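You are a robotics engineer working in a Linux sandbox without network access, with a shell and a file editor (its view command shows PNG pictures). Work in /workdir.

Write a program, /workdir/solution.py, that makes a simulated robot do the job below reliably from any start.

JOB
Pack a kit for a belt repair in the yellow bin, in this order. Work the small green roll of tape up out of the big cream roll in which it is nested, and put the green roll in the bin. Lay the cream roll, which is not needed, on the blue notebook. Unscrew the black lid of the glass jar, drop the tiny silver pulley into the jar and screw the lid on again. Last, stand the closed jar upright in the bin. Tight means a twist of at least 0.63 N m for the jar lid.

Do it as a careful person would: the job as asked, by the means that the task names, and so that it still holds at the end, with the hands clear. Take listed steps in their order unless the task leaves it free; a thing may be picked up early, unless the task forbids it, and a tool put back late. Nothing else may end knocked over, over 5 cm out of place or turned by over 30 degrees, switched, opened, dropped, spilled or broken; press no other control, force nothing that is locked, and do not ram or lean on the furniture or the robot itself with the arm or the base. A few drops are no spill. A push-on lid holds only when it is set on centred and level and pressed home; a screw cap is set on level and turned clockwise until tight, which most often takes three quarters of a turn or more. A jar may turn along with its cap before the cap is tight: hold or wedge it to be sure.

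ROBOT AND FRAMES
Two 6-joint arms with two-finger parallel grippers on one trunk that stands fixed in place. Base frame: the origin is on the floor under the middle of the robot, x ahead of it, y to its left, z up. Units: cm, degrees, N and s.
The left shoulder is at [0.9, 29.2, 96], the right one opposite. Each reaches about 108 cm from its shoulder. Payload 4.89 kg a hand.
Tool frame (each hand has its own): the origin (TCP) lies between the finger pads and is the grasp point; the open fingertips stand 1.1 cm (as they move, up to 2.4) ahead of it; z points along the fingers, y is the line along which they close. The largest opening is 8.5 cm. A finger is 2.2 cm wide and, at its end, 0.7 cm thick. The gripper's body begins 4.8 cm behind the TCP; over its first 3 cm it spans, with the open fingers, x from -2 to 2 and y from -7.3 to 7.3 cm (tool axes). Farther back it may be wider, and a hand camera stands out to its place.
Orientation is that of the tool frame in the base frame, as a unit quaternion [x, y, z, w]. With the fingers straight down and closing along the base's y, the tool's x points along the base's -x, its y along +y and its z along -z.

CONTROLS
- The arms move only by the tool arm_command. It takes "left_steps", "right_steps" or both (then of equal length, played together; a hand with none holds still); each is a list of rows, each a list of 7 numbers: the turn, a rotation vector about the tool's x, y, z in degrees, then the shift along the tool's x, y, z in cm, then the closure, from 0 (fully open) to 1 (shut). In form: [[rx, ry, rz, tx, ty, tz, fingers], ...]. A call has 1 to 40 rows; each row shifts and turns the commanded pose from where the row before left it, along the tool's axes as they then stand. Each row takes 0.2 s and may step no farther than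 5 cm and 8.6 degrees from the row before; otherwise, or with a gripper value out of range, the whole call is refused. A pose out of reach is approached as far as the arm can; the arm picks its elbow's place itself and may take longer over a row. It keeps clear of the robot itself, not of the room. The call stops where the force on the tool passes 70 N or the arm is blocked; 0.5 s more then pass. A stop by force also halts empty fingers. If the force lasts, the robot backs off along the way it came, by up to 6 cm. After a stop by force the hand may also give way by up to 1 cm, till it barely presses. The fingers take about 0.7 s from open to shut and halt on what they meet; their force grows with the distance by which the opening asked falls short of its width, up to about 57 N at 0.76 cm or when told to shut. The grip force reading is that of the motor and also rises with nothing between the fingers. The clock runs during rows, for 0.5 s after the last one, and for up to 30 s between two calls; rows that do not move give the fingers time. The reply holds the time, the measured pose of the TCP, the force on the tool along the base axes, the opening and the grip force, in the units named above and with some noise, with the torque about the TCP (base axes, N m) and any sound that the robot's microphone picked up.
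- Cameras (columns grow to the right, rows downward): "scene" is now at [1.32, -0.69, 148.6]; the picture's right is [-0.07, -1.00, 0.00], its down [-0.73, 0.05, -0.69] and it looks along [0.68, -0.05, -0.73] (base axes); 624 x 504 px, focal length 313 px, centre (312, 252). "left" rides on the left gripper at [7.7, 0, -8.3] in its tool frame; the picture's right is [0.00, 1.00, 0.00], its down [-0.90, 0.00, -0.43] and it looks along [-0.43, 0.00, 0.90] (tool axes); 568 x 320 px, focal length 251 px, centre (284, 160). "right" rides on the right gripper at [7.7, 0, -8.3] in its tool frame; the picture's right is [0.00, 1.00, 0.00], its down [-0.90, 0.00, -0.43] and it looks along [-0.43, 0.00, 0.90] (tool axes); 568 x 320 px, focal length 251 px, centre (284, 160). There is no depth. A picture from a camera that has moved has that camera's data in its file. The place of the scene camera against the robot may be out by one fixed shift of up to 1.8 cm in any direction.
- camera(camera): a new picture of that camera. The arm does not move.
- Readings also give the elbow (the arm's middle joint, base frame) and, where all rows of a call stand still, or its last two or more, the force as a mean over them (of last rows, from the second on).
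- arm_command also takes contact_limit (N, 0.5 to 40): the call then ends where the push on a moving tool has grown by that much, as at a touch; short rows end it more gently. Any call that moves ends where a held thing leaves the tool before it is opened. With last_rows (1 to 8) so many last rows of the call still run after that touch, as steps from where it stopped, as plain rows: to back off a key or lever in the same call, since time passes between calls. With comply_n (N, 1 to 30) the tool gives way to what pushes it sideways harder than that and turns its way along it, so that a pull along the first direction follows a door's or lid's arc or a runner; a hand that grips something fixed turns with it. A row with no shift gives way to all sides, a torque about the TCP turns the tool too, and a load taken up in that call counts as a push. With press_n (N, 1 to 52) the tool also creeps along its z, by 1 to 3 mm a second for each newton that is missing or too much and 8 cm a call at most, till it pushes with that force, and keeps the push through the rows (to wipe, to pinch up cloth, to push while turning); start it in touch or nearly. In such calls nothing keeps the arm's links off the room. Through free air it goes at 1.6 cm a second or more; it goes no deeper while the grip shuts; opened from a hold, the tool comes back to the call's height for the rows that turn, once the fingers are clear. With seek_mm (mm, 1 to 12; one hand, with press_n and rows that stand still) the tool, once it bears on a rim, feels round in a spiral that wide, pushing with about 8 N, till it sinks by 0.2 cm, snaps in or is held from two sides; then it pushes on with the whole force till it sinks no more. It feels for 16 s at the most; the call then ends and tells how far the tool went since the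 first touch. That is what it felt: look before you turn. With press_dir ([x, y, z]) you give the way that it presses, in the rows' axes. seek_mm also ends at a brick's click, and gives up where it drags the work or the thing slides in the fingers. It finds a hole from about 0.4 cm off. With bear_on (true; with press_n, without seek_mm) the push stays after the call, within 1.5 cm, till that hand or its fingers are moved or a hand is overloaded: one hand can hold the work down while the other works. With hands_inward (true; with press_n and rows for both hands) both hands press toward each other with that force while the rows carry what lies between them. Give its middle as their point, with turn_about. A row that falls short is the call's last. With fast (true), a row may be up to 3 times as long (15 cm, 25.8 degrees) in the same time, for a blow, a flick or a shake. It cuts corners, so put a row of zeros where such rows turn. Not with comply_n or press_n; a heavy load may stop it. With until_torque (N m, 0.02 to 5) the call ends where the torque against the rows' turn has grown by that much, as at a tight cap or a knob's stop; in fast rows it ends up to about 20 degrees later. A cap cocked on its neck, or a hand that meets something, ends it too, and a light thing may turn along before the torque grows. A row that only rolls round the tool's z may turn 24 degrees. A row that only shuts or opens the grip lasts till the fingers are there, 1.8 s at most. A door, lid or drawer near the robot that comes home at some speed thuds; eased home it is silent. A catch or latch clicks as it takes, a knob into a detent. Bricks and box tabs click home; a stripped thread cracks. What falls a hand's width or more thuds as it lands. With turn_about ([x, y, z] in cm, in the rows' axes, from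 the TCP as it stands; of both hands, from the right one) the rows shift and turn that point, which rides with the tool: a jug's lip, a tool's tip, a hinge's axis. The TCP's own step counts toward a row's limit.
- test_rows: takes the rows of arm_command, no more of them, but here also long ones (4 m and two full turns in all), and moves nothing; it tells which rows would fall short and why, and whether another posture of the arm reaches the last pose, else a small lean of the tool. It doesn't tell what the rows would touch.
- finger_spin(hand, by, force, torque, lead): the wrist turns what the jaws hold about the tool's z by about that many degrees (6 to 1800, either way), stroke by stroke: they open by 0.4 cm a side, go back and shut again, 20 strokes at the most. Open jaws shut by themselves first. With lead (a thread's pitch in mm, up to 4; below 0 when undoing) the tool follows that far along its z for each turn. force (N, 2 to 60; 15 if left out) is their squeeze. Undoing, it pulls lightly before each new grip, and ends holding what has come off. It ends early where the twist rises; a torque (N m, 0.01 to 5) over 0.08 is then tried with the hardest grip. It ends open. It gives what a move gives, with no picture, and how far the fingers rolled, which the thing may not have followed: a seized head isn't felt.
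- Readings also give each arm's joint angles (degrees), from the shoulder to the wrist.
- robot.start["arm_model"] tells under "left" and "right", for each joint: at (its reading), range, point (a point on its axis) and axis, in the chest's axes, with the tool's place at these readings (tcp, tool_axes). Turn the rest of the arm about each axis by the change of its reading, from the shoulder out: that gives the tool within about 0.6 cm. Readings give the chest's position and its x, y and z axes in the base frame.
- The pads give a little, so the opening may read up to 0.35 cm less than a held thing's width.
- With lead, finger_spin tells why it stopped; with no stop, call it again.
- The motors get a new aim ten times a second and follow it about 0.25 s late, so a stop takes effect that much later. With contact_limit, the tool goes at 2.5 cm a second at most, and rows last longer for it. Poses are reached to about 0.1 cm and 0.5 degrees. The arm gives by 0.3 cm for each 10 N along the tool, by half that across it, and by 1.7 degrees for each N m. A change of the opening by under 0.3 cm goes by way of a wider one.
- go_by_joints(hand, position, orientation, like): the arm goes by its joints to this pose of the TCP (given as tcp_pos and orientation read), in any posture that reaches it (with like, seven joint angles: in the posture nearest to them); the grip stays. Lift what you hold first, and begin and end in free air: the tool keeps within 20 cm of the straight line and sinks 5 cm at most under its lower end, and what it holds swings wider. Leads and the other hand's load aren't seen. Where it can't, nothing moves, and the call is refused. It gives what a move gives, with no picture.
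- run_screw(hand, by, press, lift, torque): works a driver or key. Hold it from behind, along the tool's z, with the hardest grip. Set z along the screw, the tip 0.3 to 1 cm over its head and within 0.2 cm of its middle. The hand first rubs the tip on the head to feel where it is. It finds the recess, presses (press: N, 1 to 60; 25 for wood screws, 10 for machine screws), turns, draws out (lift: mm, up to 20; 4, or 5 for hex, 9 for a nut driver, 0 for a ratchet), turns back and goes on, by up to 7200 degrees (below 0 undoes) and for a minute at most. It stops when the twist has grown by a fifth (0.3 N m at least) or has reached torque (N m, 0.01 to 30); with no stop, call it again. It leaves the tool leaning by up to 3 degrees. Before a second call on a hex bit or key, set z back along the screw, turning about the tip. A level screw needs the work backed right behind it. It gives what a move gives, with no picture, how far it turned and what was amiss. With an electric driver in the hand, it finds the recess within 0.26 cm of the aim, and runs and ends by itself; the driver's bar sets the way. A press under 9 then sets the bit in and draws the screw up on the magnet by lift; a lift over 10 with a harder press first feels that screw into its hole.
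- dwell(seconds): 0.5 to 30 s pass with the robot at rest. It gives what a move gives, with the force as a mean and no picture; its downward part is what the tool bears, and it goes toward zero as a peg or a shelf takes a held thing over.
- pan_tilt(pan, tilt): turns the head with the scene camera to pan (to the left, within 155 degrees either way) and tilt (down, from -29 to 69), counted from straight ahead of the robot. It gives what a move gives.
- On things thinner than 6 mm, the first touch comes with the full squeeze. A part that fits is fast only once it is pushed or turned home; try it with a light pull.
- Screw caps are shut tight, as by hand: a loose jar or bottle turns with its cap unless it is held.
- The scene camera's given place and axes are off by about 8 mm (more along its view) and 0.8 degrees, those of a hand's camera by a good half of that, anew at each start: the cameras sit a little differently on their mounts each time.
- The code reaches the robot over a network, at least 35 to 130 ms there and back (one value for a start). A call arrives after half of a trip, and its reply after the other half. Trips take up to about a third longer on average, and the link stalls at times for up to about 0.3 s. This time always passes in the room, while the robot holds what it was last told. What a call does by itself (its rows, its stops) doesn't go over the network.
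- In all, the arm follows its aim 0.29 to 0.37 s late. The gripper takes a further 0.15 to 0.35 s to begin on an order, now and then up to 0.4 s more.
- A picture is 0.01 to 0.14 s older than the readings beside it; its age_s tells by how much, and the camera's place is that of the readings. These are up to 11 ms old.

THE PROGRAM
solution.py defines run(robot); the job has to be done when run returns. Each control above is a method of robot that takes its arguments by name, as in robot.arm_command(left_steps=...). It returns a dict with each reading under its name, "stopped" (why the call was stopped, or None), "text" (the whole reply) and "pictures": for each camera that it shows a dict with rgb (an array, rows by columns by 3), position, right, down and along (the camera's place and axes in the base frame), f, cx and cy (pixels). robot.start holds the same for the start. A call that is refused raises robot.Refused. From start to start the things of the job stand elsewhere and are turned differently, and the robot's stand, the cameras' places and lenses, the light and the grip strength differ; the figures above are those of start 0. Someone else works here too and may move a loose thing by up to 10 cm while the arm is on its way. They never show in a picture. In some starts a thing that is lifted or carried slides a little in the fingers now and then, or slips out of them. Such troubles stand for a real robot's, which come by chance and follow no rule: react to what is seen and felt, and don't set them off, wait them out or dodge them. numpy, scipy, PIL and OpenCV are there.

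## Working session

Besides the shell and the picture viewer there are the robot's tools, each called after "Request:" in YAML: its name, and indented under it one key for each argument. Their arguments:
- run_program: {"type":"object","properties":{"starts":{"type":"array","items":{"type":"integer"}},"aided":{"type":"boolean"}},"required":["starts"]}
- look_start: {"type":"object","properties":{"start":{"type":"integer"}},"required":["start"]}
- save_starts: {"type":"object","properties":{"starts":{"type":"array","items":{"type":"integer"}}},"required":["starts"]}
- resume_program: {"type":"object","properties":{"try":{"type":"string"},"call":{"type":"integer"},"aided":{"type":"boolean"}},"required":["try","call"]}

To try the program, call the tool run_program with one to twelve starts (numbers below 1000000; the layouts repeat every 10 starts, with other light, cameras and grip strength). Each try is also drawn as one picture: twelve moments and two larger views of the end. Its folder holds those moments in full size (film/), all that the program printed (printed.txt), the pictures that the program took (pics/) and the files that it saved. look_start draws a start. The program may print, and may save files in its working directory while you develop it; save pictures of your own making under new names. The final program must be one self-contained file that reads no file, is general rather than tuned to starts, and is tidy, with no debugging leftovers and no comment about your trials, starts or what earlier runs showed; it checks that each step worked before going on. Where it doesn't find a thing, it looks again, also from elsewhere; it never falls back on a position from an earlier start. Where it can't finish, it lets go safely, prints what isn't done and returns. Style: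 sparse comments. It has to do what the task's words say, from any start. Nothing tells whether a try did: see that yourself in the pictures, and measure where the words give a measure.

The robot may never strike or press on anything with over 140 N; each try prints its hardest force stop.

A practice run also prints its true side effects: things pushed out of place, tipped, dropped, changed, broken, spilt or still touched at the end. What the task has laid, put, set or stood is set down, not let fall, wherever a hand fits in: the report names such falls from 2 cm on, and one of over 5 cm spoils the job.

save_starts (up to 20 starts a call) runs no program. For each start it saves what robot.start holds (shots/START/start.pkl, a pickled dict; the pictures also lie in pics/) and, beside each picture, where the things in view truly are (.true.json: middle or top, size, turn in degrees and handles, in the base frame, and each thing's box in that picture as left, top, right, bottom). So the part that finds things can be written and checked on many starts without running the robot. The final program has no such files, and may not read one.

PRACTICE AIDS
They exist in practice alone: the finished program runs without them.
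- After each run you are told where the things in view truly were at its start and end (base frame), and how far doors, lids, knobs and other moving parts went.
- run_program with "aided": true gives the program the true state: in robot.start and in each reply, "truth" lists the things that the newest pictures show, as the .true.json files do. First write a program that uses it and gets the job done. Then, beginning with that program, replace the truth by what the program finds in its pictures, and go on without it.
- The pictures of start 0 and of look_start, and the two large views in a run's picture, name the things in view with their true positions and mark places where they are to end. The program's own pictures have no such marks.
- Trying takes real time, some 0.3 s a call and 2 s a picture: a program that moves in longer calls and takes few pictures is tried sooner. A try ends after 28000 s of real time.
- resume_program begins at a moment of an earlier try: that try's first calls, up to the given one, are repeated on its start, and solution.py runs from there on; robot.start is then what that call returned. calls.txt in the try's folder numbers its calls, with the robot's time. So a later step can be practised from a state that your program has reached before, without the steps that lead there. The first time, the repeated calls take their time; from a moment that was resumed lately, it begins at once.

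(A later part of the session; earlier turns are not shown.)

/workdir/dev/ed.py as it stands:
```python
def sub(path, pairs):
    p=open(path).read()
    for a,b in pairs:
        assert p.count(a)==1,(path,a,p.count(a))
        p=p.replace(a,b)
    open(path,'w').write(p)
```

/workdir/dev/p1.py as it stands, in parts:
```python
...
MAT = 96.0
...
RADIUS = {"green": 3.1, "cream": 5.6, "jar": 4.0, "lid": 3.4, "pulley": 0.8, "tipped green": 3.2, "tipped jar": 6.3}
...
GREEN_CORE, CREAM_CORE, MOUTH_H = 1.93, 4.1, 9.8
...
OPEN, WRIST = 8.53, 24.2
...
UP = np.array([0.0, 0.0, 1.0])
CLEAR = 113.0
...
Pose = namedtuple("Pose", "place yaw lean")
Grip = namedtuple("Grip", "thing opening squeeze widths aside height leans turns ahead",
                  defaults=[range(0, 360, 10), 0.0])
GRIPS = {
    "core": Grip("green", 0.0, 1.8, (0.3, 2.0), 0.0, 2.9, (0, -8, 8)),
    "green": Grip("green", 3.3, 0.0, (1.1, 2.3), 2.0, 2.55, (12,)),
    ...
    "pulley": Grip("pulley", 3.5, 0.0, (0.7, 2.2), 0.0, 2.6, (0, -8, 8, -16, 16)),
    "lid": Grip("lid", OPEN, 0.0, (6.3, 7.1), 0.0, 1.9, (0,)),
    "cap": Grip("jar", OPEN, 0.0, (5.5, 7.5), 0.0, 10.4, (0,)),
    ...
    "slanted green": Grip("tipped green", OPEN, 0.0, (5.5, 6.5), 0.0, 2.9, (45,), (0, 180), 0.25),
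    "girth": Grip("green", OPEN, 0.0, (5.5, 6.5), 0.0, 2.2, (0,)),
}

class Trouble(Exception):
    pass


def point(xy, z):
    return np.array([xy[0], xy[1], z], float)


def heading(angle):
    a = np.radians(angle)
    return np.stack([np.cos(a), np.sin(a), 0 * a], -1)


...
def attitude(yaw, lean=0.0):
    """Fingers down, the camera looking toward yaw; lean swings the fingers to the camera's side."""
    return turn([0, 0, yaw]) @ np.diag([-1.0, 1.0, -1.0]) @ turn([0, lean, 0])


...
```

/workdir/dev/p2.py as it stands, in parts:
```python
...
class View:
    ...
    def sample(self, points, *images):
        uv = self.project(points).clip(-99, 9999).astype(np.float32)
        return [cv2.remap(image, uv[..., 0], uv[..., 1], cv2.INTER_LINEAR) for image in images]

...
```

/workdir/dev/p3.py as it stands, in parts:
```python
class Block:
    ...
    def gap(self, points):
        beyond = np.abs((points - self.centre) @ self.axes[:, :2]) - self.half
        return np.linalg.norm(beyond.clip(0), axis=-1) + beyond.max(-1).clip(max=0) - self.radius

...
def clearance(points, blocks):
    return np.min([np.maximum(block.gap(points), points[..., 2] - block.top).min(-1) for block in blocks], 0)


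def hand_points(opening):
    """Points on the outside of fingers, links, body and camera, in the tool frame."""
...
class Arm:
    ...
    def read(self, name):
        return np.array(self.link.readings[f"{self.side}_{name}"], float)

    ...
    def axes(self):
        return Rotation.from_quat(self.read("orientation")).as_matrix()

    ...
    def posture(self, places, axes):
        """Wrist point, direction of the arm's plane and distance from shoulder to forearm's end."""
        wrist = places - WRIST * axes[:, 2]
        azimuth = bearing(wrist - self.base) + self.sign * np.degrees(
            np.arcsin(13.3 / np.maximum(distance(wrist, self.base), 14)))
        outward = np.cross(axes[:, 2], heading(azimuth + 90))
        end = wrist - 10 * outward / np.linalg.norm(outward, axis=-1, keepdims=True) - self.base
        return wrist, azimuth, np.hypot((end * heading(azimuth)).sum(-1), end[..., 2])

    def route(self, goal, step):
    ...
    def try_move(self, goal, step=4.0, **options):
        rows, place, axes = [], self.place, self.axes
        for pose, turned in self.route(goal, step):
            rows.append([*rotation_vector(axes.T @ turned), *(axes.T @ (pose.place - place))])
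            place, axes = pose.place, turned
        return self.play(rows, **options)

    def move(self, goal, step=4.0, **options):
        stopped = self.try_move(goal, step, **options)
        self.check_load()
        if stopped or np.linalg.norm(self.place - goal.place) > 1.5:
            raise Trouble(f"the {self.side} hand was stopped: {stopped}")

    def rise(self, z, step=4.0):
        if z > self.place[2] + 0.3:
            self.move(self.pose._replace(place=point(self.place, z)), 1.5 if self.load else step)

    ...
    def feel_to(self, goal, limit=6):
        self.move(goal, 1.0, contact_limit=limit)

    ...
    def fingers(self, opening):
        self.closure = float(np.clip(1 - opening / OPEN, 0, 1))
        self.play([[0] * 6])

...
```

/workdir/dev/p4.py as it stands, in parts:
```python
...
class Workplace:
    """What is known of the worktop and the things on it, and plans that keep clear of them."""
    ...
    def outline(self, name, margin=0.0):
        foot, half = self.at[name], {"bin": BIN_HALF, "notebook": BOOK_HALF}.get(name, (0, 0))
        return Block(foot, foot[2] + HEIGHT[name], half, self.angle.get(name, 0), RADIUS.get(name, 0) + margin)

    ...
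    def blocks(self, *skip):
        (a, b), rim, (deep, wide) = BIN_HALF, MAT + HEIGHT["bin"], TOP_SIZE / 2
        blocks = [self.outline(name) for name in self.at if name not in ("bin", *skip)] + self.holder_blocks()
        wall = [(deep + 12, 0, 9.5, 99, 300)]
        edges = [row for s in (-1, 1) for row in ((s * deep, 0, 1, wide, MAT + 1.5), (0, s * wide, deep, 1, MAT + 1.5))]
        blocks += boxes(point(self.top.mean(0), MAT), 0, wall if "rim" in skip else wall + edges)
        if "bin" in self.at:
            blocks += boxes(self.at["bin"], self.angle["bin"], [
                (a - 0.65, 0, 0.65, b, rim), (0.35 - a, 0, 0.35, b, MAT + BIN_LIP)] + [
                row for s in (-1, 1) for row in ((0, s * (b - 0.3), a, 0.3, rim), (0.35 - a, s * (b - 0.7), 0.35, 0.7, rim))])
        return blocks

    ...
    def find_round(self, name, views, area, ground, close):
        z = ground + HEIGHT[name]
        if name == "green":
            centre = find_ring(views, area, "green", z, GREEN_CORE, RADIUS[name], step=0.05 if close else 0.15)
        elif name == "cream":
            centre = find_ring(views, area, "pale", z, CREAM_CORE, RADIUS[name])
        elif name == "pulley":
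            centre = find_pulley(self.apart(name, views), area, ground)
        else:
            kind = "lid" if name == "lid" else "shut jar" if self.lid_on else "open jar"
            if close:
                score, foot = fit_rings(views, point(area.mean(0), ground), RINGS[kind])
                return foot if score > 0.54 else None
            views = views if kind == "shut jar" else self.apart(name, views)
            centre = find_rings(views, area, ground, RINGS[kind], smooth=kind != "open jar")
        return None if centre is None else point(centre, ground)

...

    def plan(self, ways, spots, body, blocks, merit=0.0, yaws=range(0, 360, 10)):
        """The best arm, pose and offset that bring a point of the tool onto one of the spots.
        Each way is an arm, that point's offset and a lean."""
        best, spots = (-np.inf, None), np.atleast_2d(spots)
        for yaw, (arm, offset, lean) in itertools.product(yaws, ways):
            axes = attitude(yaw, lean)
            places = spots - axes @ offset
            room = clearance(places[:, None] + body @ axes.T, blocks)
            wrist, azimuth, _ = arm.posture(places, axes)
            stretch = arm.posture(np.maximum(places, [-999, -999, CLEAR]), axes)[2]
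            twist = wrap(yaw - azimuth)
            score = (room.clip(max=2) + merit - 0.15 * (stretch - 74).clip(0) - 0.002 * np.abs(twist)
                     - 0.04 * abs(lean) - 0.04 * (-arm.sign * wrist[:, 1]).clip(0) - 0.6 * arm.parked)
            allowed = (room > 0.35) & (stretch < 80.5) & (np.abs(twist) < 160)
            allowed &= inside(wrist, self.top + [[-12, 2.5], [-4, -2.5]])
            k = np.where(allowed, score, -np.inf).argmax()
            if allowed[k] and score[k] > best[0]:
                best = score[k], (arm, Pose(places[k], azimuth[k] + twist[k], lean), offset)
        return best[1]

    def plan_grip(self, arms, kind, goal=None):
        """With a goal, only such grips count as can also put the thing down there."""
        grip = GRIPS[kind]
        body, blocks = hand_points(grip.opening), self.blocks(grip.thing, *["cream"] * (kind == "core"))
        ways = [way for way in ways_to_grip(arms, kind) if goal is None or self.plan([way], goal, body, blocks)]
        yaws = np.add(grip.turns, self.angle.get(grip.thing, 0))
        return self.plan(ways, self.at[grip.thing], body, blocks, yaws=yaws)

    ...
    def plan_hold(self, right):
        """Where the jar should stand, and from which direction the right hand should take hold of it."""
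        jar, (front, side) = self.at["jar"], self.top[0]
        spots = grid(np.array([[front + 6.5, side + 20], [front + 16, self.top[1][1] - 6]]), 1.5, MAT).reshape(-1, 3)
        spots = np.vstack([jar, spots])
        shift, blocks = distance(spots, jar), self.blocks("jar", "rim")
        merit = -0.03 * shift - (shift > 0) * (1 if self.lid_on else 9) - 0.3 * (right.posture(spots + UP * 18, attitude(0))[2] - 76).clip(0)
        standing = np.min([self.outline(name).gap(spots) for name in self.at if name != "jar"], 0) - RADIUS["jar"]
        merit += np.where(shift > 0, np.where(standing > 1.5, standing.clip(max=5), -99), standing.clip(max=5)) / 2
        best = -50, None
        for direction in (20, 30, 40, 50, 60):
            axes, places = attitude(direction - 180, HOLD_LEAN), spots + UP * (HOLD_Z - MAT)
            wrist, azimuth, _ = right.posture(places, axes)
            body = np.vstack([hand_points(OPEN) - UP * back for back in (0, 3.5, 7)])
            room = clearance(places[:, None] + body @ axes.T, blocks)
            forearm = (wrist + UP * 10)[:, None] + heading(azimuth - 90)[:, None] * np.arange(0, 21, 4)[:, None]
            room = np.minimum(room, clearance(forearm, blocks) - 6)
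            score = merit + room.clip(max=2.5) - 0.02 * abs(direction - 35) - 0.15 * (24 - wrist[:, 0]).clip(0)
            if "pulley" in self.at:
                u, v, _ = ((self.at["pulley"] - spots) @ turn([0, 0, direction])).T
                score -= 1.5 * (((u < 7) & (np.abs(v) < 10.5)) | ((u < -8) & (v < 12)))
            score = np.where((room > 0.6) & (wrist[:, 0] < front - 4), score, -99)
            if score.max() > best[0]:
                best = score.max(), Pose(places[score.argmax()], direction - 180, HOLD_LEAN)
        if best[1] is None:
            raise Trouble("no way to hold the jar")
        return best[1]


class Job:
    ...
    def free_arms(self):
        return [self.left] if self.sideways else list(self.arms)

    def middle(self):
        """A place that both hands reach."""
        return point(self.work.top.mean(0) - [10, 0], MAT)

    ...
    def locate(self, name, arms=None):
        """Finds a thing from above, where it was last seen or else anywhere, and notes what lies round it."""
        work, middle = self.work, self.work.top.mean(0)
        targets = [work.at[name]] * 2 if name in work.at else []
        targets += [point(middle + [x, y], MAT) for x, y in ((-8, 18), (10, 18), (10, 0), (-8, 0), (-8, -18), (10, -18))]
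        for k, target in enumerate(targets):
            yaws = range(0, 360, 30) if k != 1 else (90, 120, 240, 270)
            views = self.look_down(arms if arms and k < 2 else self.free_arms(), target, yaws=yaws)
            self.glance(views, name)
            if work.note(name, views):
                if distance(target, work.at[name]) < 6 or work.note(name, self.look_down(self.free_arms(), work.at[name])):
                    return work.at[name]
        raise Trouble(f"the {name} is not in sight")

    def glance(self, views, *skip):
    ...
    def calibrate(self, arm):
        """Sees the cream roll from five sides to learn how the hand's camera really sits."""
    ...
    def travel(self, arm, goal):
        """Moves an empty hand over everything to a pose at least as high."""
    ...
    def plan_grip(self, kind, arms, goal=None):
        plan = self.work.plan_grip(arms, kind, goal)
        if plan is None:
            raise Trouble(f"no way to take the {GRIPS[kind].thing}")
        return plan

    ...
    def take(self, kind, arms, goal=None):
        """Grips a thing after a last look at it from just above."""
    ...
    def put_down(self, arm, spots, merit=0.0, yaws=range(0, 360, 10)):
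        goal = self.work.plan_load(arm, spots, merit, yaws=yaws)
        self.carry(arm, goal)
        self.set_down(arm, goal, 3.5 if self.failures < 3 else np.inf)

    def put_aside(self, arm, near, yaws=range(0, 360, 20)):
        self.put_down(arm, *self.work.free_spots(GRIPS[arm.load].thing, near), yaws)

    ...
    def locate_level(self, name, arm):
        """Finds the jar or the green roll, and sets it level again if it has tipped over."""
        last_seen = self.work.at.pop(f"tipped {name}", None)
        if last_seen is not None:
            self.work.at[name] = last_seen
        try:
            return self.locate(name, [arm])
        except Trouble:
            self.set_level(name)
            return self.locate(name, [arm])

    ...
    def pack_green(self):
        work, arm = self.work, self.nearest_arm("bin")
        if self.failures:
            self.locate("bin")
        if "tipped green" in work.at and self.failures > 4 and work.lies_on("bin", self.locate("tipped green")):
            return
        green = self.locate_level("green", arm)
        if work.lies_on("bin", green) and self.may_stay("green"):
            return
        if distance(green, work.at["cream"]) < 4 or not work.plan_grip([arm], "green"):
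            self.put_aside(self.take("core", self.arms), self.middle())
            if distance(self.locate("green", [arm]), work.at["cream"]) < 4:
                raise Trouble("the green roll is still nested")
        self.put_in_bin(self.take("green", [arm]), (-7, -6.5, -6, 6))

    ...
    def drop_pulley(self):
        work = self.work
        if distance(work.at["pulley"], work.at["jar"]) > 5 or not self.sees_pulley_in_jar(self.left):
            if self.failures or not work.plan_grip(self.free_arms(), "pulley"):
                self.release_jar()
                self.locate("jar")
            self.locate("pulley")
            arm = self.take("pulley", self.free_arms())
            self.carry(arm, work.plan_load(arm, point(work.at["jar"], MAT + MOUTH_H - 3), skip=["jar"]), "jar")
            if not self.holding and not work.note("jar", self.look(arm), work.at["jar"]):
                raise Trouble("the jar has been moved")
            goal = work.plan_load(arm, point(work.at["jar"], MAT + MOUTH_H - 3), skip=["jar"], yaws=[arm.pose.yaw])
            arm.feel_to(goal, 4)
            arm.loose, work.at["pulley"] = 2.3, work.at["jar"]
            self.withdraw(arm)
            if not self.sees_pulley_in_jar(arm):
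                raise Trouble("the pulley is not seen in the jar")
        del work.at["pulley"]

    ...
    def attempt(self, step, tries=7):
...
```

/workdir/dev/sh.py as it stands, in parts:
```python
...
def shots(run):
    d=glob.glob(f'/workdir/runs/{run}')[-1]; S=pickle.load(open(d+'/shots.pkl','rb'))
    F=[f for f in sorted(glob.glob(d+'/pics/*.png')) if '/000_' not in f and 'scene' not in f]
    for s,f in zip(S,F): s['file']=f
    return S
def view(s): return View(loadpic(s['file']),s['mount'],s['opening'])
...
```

```bash
cd /workdir/dev; cat > /tmp/e.py <<'E'
from ed import sub
sub('p1.py',[('(0.3, 2.0), 0.0, 2.9, (0, -8, 8)),','(0.3, 2.0), 0.0, 2.9, (0, -8, 8, -16, 16)),'),
('(5.5, 6.5), 0.0, 2.2, (0,)),','(5.5, 6.5), 0.0, 2.2, (0, -15, 15, -30, 30)),')])
sub('p3.py',[('''        """Wrist point, direction of the arm's plane and distance from shoulder to forearm's end."""
''','''        """The wrist point, the direction of the arm's plane and the forearm's end."""
'''),
('''        end = wrist - 10 * outward / np.linalg.norm(outward, axis=-1, keepdims=True) - self.base
        return wrist, azimuth, np.hypot((end * heading(azimuth)).sum(-1), end[..., 2])
''','''        return wrist, azimuth, wrist - 10 * outward / np.linalg.norm(outward, axis=-1, keepdims=True)

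    def stretch(self, places, axes):
        _, azimuth, end = self.posture(places, axes)
        return np.hypot(((end - self.base) * heading(azimuth)).sum(-1), end[..., 2] - self.base[2])

    def joint_axis(self, end, azimuth):
        """Points along the joint at the forearm's end."""
        return end[:, None] + heading(azimuth + 90 * self.sign)[:, None] * np.arange(0, 21, 4)[:, None]
''')])
sub('p4.py',[('''            wrist, azimuth, _ = arm.posture(places, axes)
            stretch = arm.posture(np.maximum(places, [-999, -999, CLEAR]), axes)[2]
''','''            wrist, azimuth, end = arm.posture(places, axes)
            if abs(lean) > 25:
                room = np.minimum(room, clearance(arm.joint_axis(end, azimuth), blocks) - 7.5)
            stretch = arm.stretch(np.maximum(places, [-999, -999, CLEAR]), axes)
'''),
('''        merit = -0.03 * shift - (shift > 0) * (1 if self.lid_on else 9) - 0.3 * (right.posture(spots + UP * 18, attitude(0))[2] - 76).clip(0)
''','''        merit = -0.03 * shift - (shift > 0) * (1 if self.lid_on else 9)
        merit -= 0.3 * (right.stretch(spots + UP * 18, attitude(0)) - 76).clip(0)
'''),
('''            forearm = (wrist + UP * 10)[:, None] + heading(azimuth - 90)[:, None] * np.arange(0, 21, 4)[:, None]
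            room = np.minimum(room, clearance(forearm, blocks) - 6)
''','''            room = np.minimum(room, clearance(right.joint_axis(wrist + UP * 10, azimuth), blocks) - 6)
'''),
('''z, GREEN_CORE, RADIUS[name], step=0.05 if close else 0.15)''','''z, GREEN_CORE, RADIUS[name], 0.55, 0.05 if close else 0.15)'''),
('''            self.put_aside(self.take("core", self.arms), self.middle())
''','''            kind = "core" if work.plan_grip(self.arms, "core") else "girth"
            self.put_aside(self.take(kind, self.arms), self.middle())
''')])
E
PYTHONPATH=. python3 /tmp/e.py; cat > t52.py <<'E'
exec(open('sh.py').read().split('if __name__')[0])
def arm(side):
    a=Arm.__new__(Arm); a.sign=1 if side=='left' else -1; a.base=np.array([6,42*a.sign,96.]); a.parked=False; a.side=side; return a
arms=[arm('left'),arm('right')]
top=np.array([[43.4,-28.9],[89.4,39.1]])
for name,kinds in (('green',('core','girth')),('cream',('cream',)),('jar',('jar',)),('pulley',('pulley',)),('lid',('lid',))):
    print(name); r=RADIUS[name]+1.2
    for x in (top[1][0]-r,top[1][0]-r-3,top[1][0]-r-6,top[1][0]-r-9,top[0][0]+r):
        row=''
        for y in np.linspace(top[1][1]-r,top[0][1]+r,9):
            w=Workplace(top); w.at[name]=np.array([x,y,96.])
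            row+=' '+next((k[:2] for k in kinds if w.plan_grip(arms,k)),'--')
        print('  %.1f'%x,row)
E
python3 t52.py
```

```text
green
  85.1  co co co co co co co co co
  82.1  co co co co co co co co co
  79.1  co co co co co co co co co
  76.1  co co co co co co co co co
  47.7  co co co co co co co co co
cream
  82.6  cr cr cr cr cr cr cr cr cr
  79.6  cr cr cr cr cr cr cr cr cr
  76.6  cr cr cr cr cr cr cr cr cr
  73.6  cr cr cr cr cr cr cr cr cr
  50.2  cr cr cr cr cr cr cr cr cr
jar
  84.2  ja ja -- -- -- -- -- -- --
  81.2  ja ja ja -- -- -- -- ja ja
  78.2  ja ja ja ja -- -- ja ja ja
  75.2  ja ja ja ja ja ja ja ja ja
  48.6  ja ja ja ja ja ja ja ja ja
pulley
  87.4  -- -- -- -- -- -- -- -- --
  84.4  -- pu pu pu pu pu pu pu --
  81.4  -- pu pu pu pu pu pu pu --
  78.4  -- pu pu pu pu pu pu pu --
  45.4  -- -- -- -- -- -- -- -- --
lid
  84.8  -- li -- -- -- -- -- -- --
  81.8  li li li -- -- -- -- li li
  78.8  li li li li -- -- li li li
  75.8  li li li li li -- li li li
  48.0  -- li li li li li li li --
```

```bash
cd /workdir/dev; cat > t53.py <<'E'
exec(open('sh.py').read().split('if __name__')[0])
# inner foot of the rim relative to the modelled outline
for run in ('024_start60','024_start61','024_start63','024_start64','024_start65','024_start67','024_start69'):
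    S=[s for s in shots(run) if 'file' in s and 'calib' not in s['where'] and not s['load']]
    top=S[-1]['top']; res={k:[] for k in ('front','back','right','left')}
    for s in S:
        v=view(s)
        if v.axes[2,2]>-.8: continue
        for k,(ax,side) in dict(front=(0,0),back=(0,1),right=(1,0),left=(1,1)).items():
            sg=1-2*side; d=np.arange(-2,4,.05); o=v.origin
            if not 5<sg*(o[ax]-top[side][ax])<25: continue
            P=np.zeros((9,len(d),3)); P[...,ax]=top[side][ax]+sg*d; P[...,1-ax]=np.clip(o[1-ax],top[0][1-ax]+8,top[1][1-ax]-8)+np.arange(-4,5)[:,None]; P[...,2]=96
            seen,red=v.sample(P,v.seen,v.red)
            if seen.min()<1: continue
            r=np.median(red,0)>.5
            if r.any(): res[k].append(d[np.nonzero(r)[0][-1]])
    print(run,{k:(round(float(np.median(v)),2) if v else None) for k,v in res.items()})
E
python3 t53.py
```

```text
024_start60 {'front': 1.1, 'back': 0.55, 'right': 0.1, 'left': 0.65}
024_start61 {'front': 0.95, 'back': 0.65, 'right': 0.85, 'left': 0.8}
024_start63 {'front': 0.9, 'back': 0.65, 'right': 0.6, 'left': 0.6}
024_start64 {'front': 1.1, 'back': 0.5, 'right': 0.53, 'left': 0.95}
024_start65 {'front': 0.75, 'back': 0.65, 'right': None, 'left': 0.95}
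024_start67 {'front': 1.1, 'back': 0.5, 'right': 0.85, 'left': 0.8}
024_start69 {'front': 1.0, 'back': 0.8, 'right': 0.95, 'left': 0.6}
```

```bash
cd /workdir/dev; cat > /tmp/e.py <<'E'
from ed import sub
sub('p1.py',[('''    "lid": Grip(''','''    "pinch": Grip("pulley", 3.0, 0.0, (0.7, 2.2), 0.0, 2.6, (0, -16, 16), ahead=0.9),
    "lid": Grip(''')])
sub('p4.py',[('''        edges = [row for s in (-1, 1) for row in ((s * deep, 0, 1, wide, MAT + 1.5), (0, s * wide, deep, 1, MAT + 1.5))]
''','''        edges = [(s * deep, 0, 0.8, wide, MAT + 1.5) for s in (-1, 1)]
        edges += [(0, s * wide, deep, 0.8, MAT + 1.5) for s in (-1, 1)]
'''),
('''            self.locate("pulley")
            arm = self.take("pulley", self.free_arms())
''','''            self.locate("pulley")
            if not work.plan_grip(self.free_arms(), "pulley"):
                self.put_aside(self.take("pinch", self.free_arms()), self.middle())
                self.locate("pulley")
            arm = self.take("pulley", self.free_arms())
''')])
E
PYTHONPATH=. python3 /tmp/e.py; cat > x4.py <<'E'


def run(robot):
    job = Job(robot)
    for step in (job.survey, lambda: job.calibrate(job.right), lambda: job.calibrate(job.left), job.take_stock):
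        job.attempt(step)
    work = job.work
    rng = np.random.default_rng(int(abs(job.left.upright_joints.sum()) * 100))

    def to_rim():
        job.locate("pulley")
        arm = job.take("pulley", job.arms)
        side = rng.choice(["front", "left"])
        for _ in range(60):
            spot = point([work.top[0][0] + 3.5, rng.uniform(work.top[0][1] + 20, work.top[1][1] - 8)] if side == "front" else [rng.uniform(work.top[0][0] + 8, 70), work.top[1][1] - 3.5], MAT)
            out = np.array([-1., 0, 0]) if side == "front" else np.array([0, 1., 0])
            plan = work.plan([(arm, arm.foot_at, arm.held_lean)], spot, hand_points(3.5), work.blocks())
            if plan and min(work.outline(n).gap(spot) for n in work.at) > 7: break
        job.put_down(arm, spot)
        pose = Pose(point(spot - 3 * out, 98.75), 0.0 if side == "left" else 90.0, 0)
        job.travel(arm, pose); arm.fingers(0); arm.feel_to(pose)
        print(side, arm.try_move(pose._replace(place=pose.place + 5 * out), 0.12, contact_limit=3))
        arm.move(arm.pose._replace(place=arm.place - 0.7 * out), 0.3); arm.rise(113); arm.fingers(OPEN)
        work.at["pulley"] = spot + 2 * out

    def fetch():
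        job.locate("pulley")
        if not work.plan_grip(job.arms, "pulley"):
            print("pinch")
            job.put_aside(job.take("pinch", job.free_arms()), job.middle())
            job.locate("pulley")
        job.put_aside(job.take("pulley", job.arms), job.middle())

    print("rim", job.attempt(to_rim, 2))
    print("fetch", job.attempt(fetch, 4))
    job.attempt(job.stand_clear)
E
cat p1.py p2.py p3.py p4.py dbg.py x3.py > ../solution.py; cd ..; python3 -c "import ast;ast.parse(open('solution.py').read())"
```

```text
(no output)
```

Request:
run_program:
  starts: [0,6,9,2,7]
  aided: true

```text
start 0: the program ran to its end; ended at 333 s after 130 calls; force stops 0; side effects: none; picture: runs/026_start0/film.png
truly, at the start (base frame, cm): insulating tape middle [53.8, 8.0, 96.9], turned 180.0 degrees; parts bin middle [53.6, -18.5, 102.2], turned -128.0 degrees; masking tape middle [45.0, 5.0, 97.2], turned 180.0 degrees; notebook middle [72.2, 12.7, 96.6], turned -105.0 degrees; wash jar middle [44.8, 22.1, 100.9], turned -156.0 degrees; belt pulley middle [50.6, 13.0, 96.8], turned 81.0 degrees; motor bin top [53.6, -18.5, 96.4], turned -128.0 degrees; jar lid middle [44.8, 22.1, 105.4], turned -156.0 degrees
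truly, at the end (base frame, cm): insulating tape middle [48.0, -14.4, 97.3], turned 73.0 degrees; parts bin middle [53.6, -18.5, 102.2], turned -128.0 degrees; masking tape middle [45.0, 5.0, 97.2], turned 180.0 degrees; notebook middle [72.2, 12.7, 96.6], turned -105.0 degrees; wash jar middle [44.8, 22.1, 100.9], turned -156.0 degrees; belt pulley middle [50.6, 13.0, 96.8], turned 81.0 degrees; motor bin top [53.6, -18.5, 96.4], turned -128.0 degrees; jar lid middle [44.8, 22.1, 105.4], turned -156.0 degrees
truly, parts that move: top tool chest drawer slides from 0 (shut) to 375 (open) mm: 0 at the start, 0 to 0 on the way, 0 at the end; second tool chest drawer slides from 0 (shut) to 375 (open) mm: 0 at the start, 0 to 0 on the way, 0 at the end; third tool chest drawer slides from 0 (shut) to 375 (open) mm: 0 at the start, 0 to 0 on the way, 0 at the end; fourth tool chest drawer slides from 0 (shut) to 375 (open) mm: 0 at the start, 0 to 0 on the way, 0 at the end
Trouble: the right hand was stopped: None
Trouble: the fingers missed the green
tip False
Trouble: the green left the fingers
pack True

start 6: the program crashed; ended at 215 s after 83 calls; force stops 0; side effects: insulating tape is still touched; picture: runs/026_start6/film.png
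truly, at the start (base frame, cm): insulating tape middle [58.7, 13.3, 96.9], turned -180.0 degrees; parts bin middle [67.4, -10.5, 102.2], turned 72.0 degrees; masking tape middle [50.0, 10.3, 97.2], turned -180.0 degrees; notebook middle [71.1, 14.7, 96.6], turned 173.0 degrees; wash jar middle [57.4, 28.3, 100.9], turned 32.0 degrees; belt pulley middle [46.9, 24.9, 96.8], turned -145.0 degrees; motor bin top [67.4, -10.5, 96.4], turned 72.0 degrees; jar lid middle [57.4, 28.3, 105.4], turned 32.0 degrees
truly, at the end (base frame, cm): insulating tape middle [31.9, 33.7, 134.8], turned -82.0 degrees; parts bin middle [67.4, -10.5, 102.2], turned 72.0 degrees; masking tape middle [50.0, 10.3, 97.2], turned -180.0 degrees; notebook middle [71.1, 14.7, 96.6], turned 173.0 degrees; wash jar middle [57.4, 28.3, 100.9], turned 32.0 degrees; belt pulley middle [46.9, 24.9, 96.8], turned -145.0 degrees; motor bin top [67.4, -10.5, 96.4], turned 72.0 degrees; jar lid middle [57.4, 28.3, 105.4], turned 32.0 degrees; top tool chest drawer middle [56.7, 5.0, 87.2], slid to 0.0 (shut 0.0, open 37.5)
truly, parts that move: top tool chest drawer slides from 0 (shut) to 375 (open) mm: 0 at the start, 0 to 0 on the way, 0 at the end; second tool chest drawer slides from 0 (shut) to 375 (open) mm: 0 at the start, 0 to 0 on the way, 0 at the end; third tool chest drawer slides from 0 (shut) to 375 (open) mm: 0 at the start, 0 to 0 on the way, 0 at the end; fourth tool chest drawer slides from 0 (shut) to 375 (open) mm: 0 at the start, 0 to 0 on the way, 0 at the end
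Trouble: the left hand was stopped: None
Trouble: the left hand was stopped: None
tip False
Traceback (most recent call last):
  File "solution.py", line 1100, in locate_level
    return self.locate(name, [arm])
           ~~~~~~~~~~~^^^^^^^^^^^^^
  File "solution.py", line 888, in locate
    raise Trouble(f"the {name} is not in sight")
<run_path>.Trouble: the green is not in sight

During handling of the above exception, another exception occurred:

Traceback (most recent call last):
  File "solution.py", line 1451, in run
    print("pack", job.attempt(job.pack_green))
                  ~~~~~~~~~~~^^^^^^^^^^^^^^^^
  File "solution.py", line 1343, in attempt
    step()
    ~~~~^^
  File "solution.py", line 1204, in pack_green
    green = self.locate_level("green", arm)
  File "solution.py", line 1102, in locate_level
    self.set_level(name)
    ~~~~~~~~~~~~~~^^^^^^
  File "solution.py", line 1108, in set_level
    work.at[tipped] = work.at.pop(name)
                      ~~~~~~~~~~~^^^^^^
KeyError: 'green'

start 9: the program ran to its end; ended at 457 s after 161 calls; force stops 0; side effects: none; picture: runs/026_start9/film.png
truly, at the start (base frame, cm): insulating tape middle [65.3, 4.0, 96.9], turned -180.0 degrees; parts bin middle [71.3, -17.4, 102.2], turned -88.0 degrees; masking tape middle [64.6, 4.0, 97.2], turned 180.0 degrees; notebook middle [81.5, 5.0, 96.6], turned 180.0 degrees; wash jar middle [61.1, 26.9, 100.9], turned -134.0 degrees; belt pulley middle [51.0, 30.5, 96.8], turned -135.0 degrees; motor bin top [71.3, -17.4, 96.4], turned -88.0 degrees; jar lid middle [61.1, 26.9, 105.4], turned -134.0 degrees
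truly, at the end (base frame, cm): insulating tape middle [64.2, -17.5, 97.3], turned -57.0 degrees; parts bin middle [71.3, -17.4, 102.2], turned -88.0 degrees; masking tape middle [64.6, 4.0, 97.2], turned 180.0 degrees; notebook middle [81.5, 5.0, 96.6], turned 180.0 degrees; wash jar middle [61.1, 26.9, 100.9], turned -134.0 degrees; belt pulley middle [51.0, 30.5, 96.8], turned -135.0 degrees; motor bin top [71.3, -17.4, 96.4], turned -88.0 degrees; jar lid middle [61.1, 26.9, 105.4], turned -134.0 degrees
truly, parts that move: top tool chest drawer slides from 0 (shut) to 375 (open) mm: 0 at the start, 0 to 0 on the way, 0 at the end; second tool chest drawer slides from 0 (shut) to 375 (open) mm: 0 at the start, 0 to 0 on the way, 0 at the end; third tool chest drawer slides from 0 (shut) to 375 (open) mm: 0 at the start, 0 to 0 on the way, 0 at the end; fourth tool chest drawer slides from 0 (shut) to 375 (open) mm: 0 at the start, 0 to 0 on the way, 0 at the end
Trouble: the green left the fingers
tip True
pack True

start 2: the program ran to its end; ended at 449 s after 174 calls; force stops 0; side effects: none; picture: runs/026_start2/film.png
truly, at the start (base frame, cm): insulating tape middle [48.5, -9.9, 96.9], turned 180.0 degrees; parts bin middle [57.0, -23.8, 102.2], turned -90.0 degrees; masking tape middle [53.7, -0.8, 97.2], turned 180.0 degrees; notebook middle [71.7, 8.8, 96.6], turned -163.0 degrees; wash jar middle [65.9, 28.0, 100.9], turned -73.0 degrees; belt pulley middle [42.0, -14.7, 96.8], turned 26.0 degrees; motor bin top [57.0, -23.8, 96.4], turned -90.0 degrees; jar lid middle [65.9, 28.0, 105.4], turned -73.0 degrees
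truly, at the end (base frame, cm): insulating tape middle [49.8, -23.9, 97.3], turned -52.0 degrees; parts bin middle [57.0, -23.8, 102.2], turned -90.0 degrees; masking tape middle [53.7, -0.8, 97.2], turned 180.0 degrees; notebook middle [71.7, 8.8, 96.6], turned -163.0 degrees; wash jar middle [65.9, 28.0, 100.9], turned -73.0 degrees; belt pulley middle [42.0, -14.7, 96.8], turned 26.0 degrees; motor bin top [57.0, -23.8, 96.4], turned -90.0 degrees
truly, parts that move: top tool chest drawer slides from 0 (shut) to 375 (open) mm: 0 at the start, 0 to 0 on the way, 0 at the end; second tool chest drawer slides from 0 (shut) to 375 (open) mm: 0 at the start, 0 to 0 on the way, 0 at the end; third tool chest drawer slides from 0 (shut) to 375 (open) mm: 0 at the start, 0 to 0 on the way, 0 at the end; fourth tool chest drawer slides from 0 (shut) to 375 (open) mm: 0 at the start, 0 to 0 on the way, 0 at the end
tip True
lay in bin True
Trouble: the fingers missed the green
pack True

start 7: the program ran to its end; ended at 446 s after 168 calls; force stops 0; side effects: none; picture: runs/026_start7/film.png
truly, at the start (base frame, cm): insulating tape middle [52.0, -0.6, 96.9], turned -180.0 degrees; parts bin middle [60.5, -22.9, 102.2], turned 98.0 degrees; masking tape middle [52.0, -0.6, 97.2], turned -180.0 degrees; notebook middle [72.4, 2.3, 96.6], turned -148.0 degrees; wash jar middle [60.2, 19.3, 100.9], turned 15.0 degrees; belt pulley middle [49.1, 16.1, 96.8], turned -77.0 degrees; motor bin top [60.5, -22.9, 96.4], turned 98.0 degrees; jar lid middle [60.2, 19.3, 105.4], turned 15.0 degrees; top tool chest drawer middle [51.7, -10.0, 87.2], slid to 0.0 (shut 0.0, open 37.5)
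truly, at the end (base frame, cm): insulating tape middle [67.7, -21.6, 97.3], turned 112.0 degrees; parts bin middle [60.5, -22.9, 102.2], turned 98.0 degrees; masking tape middle [52.0, -0.6, 97.2], turned -180.0 degrees; notebook middle [72.4, 2.3, 96.6], turned -148.0 degrees; wash jar middle [60.2, 19.3, 100.9], turned 15.0 degrees; belt pulley middle [49.1, 16.1, 96.8], turned -77.0 degrees; motor bin top [60.5, -22.9, 96.4], turned 98.0 degrees
truly, parts that move: top tool chest drawer slides from 0 (shut) to 375 (open) mm: 0 at the start, 0 to 0 on the way, 0 at the end; second tool chest drawer slides from 0 (shut) to 375 (open) mm: 0 at the start, 0 to 0 on the way, 0 at the end; third tool chest drawer slides from 0 (shut) to 375 (open) mm: 0 at the start, 0 to 0 on the way, 0 at the end; fourth tool chest drawer slides from 0 (shut) to 375 (open) mm: 0 at the start, 0 to 0 on the way, 0 at the end
tip True
lay in bin True
Trouble: the green left the fingers
pack True
```

```bash
cd /workdir; for s in 0 6; do echo == $s; grep -v "find \(bin\|notebook\|cream\|jar\)" runs/026_start$s/log.txt | grep -m2 -B5 -A3 "TROUBLE the [lr].*hand\|TROUBLE the fing" | cut -c1-420; done; echo; grep -v "find \(bin\|notebook\|cream\|jar\)" runs/026_start2/log.txt | grep -B9 -A12 "TROUBLE the fing" | cut -c1-180;  grep -l "leant\|blocked" runs/026*/log.txt
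```

```text
== 0
58 139s tip>take>close_in>feel_to r [ 57.82   1.25 100.96] F [-0.2, -0.2, 0.6] w 8.45 g 0.1  
59 143s tip>take>close_in r [57.81  1.14 98.4 ] F [-0.1, 0.3, 0.3] w 8.45 g 0.1  
60 145s tip>take>fingers r [57.75  1.14 98.41] F [0.4, 0.2, 0.5] w 6.17 g 56.5  
61 149s tip>rise r [ 57.78   1.21 119.01] F [0.5, 0.2, 0.0] w 6.17 g 56.5  
62 152s tip r [ 57.74  14.5  118.92] F [0.1, 0.3, -0.5] w 6.17 g 56.5  {'right hand out of reach, approached as far as the arm can': 'row 11 (row 11: joint 3 at its end (1 is at the shoulder); short by 1.7 cm and 3.0 degrees)'}
TROUBLE the right hand was stopped: None
63 recover PIC right
64 156s recover>put_aside>put_down>carry r [ 57.84  12.98 118.88] F [-0.7, 0.0, 0.0] w 6.17 g 56.8  
65 165s recover>put_aside>put_down>set_down>touch_down r [57.79 13.32 99.38] F [-0.5, 0.1, -0.7] w 6.17 g 56.4  
--
      find green near [57.5   1.55 96.  ] err [ 0.1  -0.15] 
94 240s tip>take>close_in>feel_to l [ 57.94   2.03 101.08] F [-0.9, -0.5, -0.2] w 8.53 g 0.0  
95 242s tip>take>close_in>settle l [ 57.93   1.89 100.87] F [0.5, -0.1, 0.1] w 8.53 g 0.1  
96 245s tip>take>close_in l [57.85  2.07 98.52] F [0.6, -0.1, 0.3] w 8.53 g 0.2  
97 247s tip>take>fingers l [57.88  2.05 98.46] F [0.0, -0.4, 0.0] w 0.0 g 42.9  
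TROUBLE the fingers missed the green
98 251s pack_green>locate_level>locate>look_down>travel>park>rise l [ 57.95   2.11 112.99] F [0.3, 0.5, -0.1] w 0.0 g 42.8  
TROUBLE the green left the fingers
99 254s pack_green>locate_level>set_level>locate>look_down>travel l [ 60.45   6.58 122.09] F [-0.5, 0.9, -0.3] w 0.0 g 42.5  
== 6
61 156s tip>take>close_in l [48.09 -2.54 98.46] F [-0.9, -0.1, 0.1] w 8.52 g 0.1  
62 158s tip>take>fingers l [48.08 -2.54 98.48] F [-0.3, -0.1, -0.1] w 6.19 g 60.2  
63 162s tip>rise l [ 48.15  -2.44 119.01] F [0.1, -0.2, -0.2] w 6.19 g 60.1  
64 171s tip l [ 74.47   6.35 118.71] F [1.2, -0.5, -1.0] w 6.19 g 60.8  {'left hand out of reach, approached as far as the arm can': 'row 40 (row 40: joint 3 at its end (1 is at the shoulder); short by 1.2 cm and 2.0 degrees)'}
65 172s tip l [ 74.63   6.36 118.61] F [-0.4, 0.3, -0.2] w 6.19 g 60.2  {'left hand out of reach, approached as far as the arm can': 'row 1 (row 1: joint 3 at its end (1 is at the shoulder); short by 0.9 cm and 2.0 degrees)'}
TROUBLE the left hand was stopped: None
66 recover PIC left
67 176s recover>put_aside>put_down>carry l [ 73.44  11.36 118.47] F [0.2, 0.3, -0.6] w 6.19 g 60.2  {'left hand out of reach, approached as far as the arm can': 'row 9 (row 9: joint 3 at its end (1 is at the shoulder); short by 0.5 cm and 4.0 degrees)'}
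68 177s recover>put_aside>put_down>carry l [ 72.99  11.17 118.44] F [-0.4, 0.2, 0.0] w 6.19 g 60.1  {'left hand out of reach, approached as far as the arm can': 'row 1 (row 1: joint 3 at its end (1 is at the shoulder); short by 0.6 cm and 3.0 degrees)'}
TROUBLE the left hand was stopped: None
69 181s pack_green>locate_level>locate>look_down>travel>park l [ 31.23  33.42 136.14] F [1.1, 0.2, 0.4] w 6.19 g 60.0  
70 183s pack_green>locate_level>locate>look_down>travel>park l [ 31.18  34.27 136.21] F [0.0, -0.7, -0.6] w 6.19 g 60.4  
71 186s pack_green>locate_level>locate>look_down>travel r [ 30.84 -22.66 136.21] F [-0.2, -0.2, -0.8] w 8.55 g 0.0  

135 pack_green>locate_level>locate>look_down PIC right
      find green  [45.45  7.5  96.  ] err [-0.15 -0.1 ] 
136 358s pack_green>take>travel r [ 44.43   5.76 112.99] F [1.8, -0.4, -0.2] w 8.53 g 0.1  
137 pack_green>take PIC right
      find green near [45.45  7.55 96.  ] err [-0.15 -0.05] 
138 360s pack_green>take>close_in>fingers r [ 44.43   5.76 112.99] F [0.2, -0.1, 0.1] w 3.3 g 0.0  
139 366s pack_green>take>close_in>feel_to r [ 44.46   5.78 101.3 ] F [0.1, -0.7, 0.5] w 3.3 g 0.0  
140 369s pack_green>take>close_in r [44.41  5.76 98.7 ] F [1.1, -0.3, 0.3] w 3.3 g 0.1  
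141 371s pack_green>take>fingers r [44.41  5.76 98.71] F [0.6, -0.4, -0.2] w 0.0 g 36.9  
TROUBLE the fingers missed the green
142 372s recover>withdraw>let_go>fingers r [44.41  5.76 98.71] F [-0.2, 0.2, -0.3] w 3.3 g 0.0  
143 375s recover>withdraw>rise r [ 44.5    5.82 113.  ] F [0.8, 0.4, -0.3] w 3.3 g 0.1  
144 377s recover>withdraw>fingers r [ 44.5    5.82 113.  ] F [-0.3, 0.0, 0.7] w 8.49 g 0.0  
145 381s pack_green>locate>look_down>travel r [ 61.73 -26.89 122.33] F [-0.3, -0.2, 0.2] w 8.49 g 0.1  
146 pack_green>locate>look_down PIC right
147 385s pack_green>locate_level>locate>look_down>travel r [ 48.16   2.45 122.2 ] F [-0.5, 0.4, -1.2] w 8.49 g 0.2  
148 pack_green>locate_level>locate>look_down PIC right
      find green  [50.25 12.75 96.  ] err [-0.05 -0.05] 
149 389s pack_green>locate_level>locate>look_down>travel r [ 50.28   6.94 122.34] F [-0.1, 0.0, 0.5] w 8.49 g 0.1  
150 pack_green>locate_level>locate>look_down PIC right
      find green  [50.25 12.75 96.  ] err [-0.05 -0.05] 
151 393s pack_green>take>travel r [ 49.31  10.96 113.  ] F [0.2, 0.2, -0.1] w 8.49 g 0.0  
```

```bash
cd /workdir; for s in 0 9 7; do echo == $s; grep -v "find \(bin\|notebook\|cream\|jar\)" runs/026_start$s/log.txt | grep  -B4  "TROUBLE the green left" | cut -c1-220; done
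```

```text
== 0
96 245s tip>take>close_in l [57.85  2.07 98.52] F [0.6, -0.1, 0.3] w 8.53 g 0.2  
97 247s tip>take>fingers l [57.88  2.05 98.46] F [0.0, -0.4, 0.0] w 0.0 g 42.9  
TROUBLE the fingers missed the green
98 251s pack_green>locate_level>locate>look_down>travel>park>rise l [ 57.95   2.11 112.99] F [0.3, 0.5, -0.1] w 0.0 g 42.8  
TROUBLE the green left the fingers
99 254s pack_green>locate_level>set_level>locate>look_down>travel l [ 60.45   6.58 122.09] F [-0.5, 0.9, -0.3] w 0.0 g 42.5  
TROUBLE the green left the fingers
== 9
60 151s tip>take>close_in>settle r [ 51.65   3.15 100.82] F [0.0, -0.5, 0.1] w 8.51 g 0.1  
61 154s tip>take>close_in r [51.66  3.19 98.39] F [0.5, -0.2, -0.4] w 8.51 g 0.1  
62 157s tip>take>fingers r [51.66  3.19 98.41] F [-0.3, 0.1, -0.7] w 6.21 g 57.7  
63 160s tip>rise r [ 51.58   3.08 109.14] F [0.4, 0.6, -0.1] w 0.02 g 45.7 stopped in row 10 (right hand): the held thing left the tool 
TROUBLE the green left the fingers
== 7
136 358s pack_green>take>close_in r [43.48 -7.83 98.76] F [-0.6, 0.9, -0.5] w 3.3 g 0.0  
137 359s pack_green>take>fingers r [43.59 -7.83 98.76] F [-0.1, -1.0, -0.2] w 1.67 g 55.0  
138 363s pack_green>put_in_bin>deliver>carry>rise r [ 43.67  -7.85 113.68] F [0.7, 1.4, 0.8] w 1.67 g 54.7  
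139 368s pack_green>put_in_bin>deliver>carry r [ 65.34 -23.09 113.83] F [-0.5, -0.6, 0.7] w 0.01 g 44.3 stopped in row 23 (right hand): the held thing left the tool {'heard': 'thud'}
TROUBLE the green left the fingers
```

```bash
cd /workdir/dev; cat > /tmp/e.py <<'E'
from ed import sub
sub('p1.py',[('''class Trouble(Exception):
    pass
''','''class Trouble(Exception):
    pass


class Unseen(Trouble):
    pass
''')])
sub('p4.py',[('''                    return work.at[name]
        raise Trouble(f"the {name} is not in sight")
''','''                    return work.at[name]
        raise Unseen(f"the {name} is not in sight")
'''),
('''        last_seen = self.work.at.pop(f"tipped {name}", None)
        if last_seen is not None:
            self.work.at[name] = last_seen
        try:
            return self.locate(name, [arm])
        except Trouble:
''','''        self.work.rename(f"tipped {name}", name)
        try:
            return self.locate(name, [arm])
        except Unseen:
'''),
('''        work.at[tipped] = work.at.pop(name)
''','''        work.rename(name, tipped)
'''),
('''    def plan(self, ways, spots''','''    def rename(self, old, new):
        if old in self.at:
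            self.at[new] = self.at.pop(old)

    def plan(self, ways, spots''')])
E
PYTHONPATH=. python3 /tmp/e.py; cat p1.py p2.py p3.py p4.py dbg.py x4.py > ../solution.py; cd ..; python3 -c "import ast;ast.parse(open('solution.py').read())"
```

```text
(no output)
```

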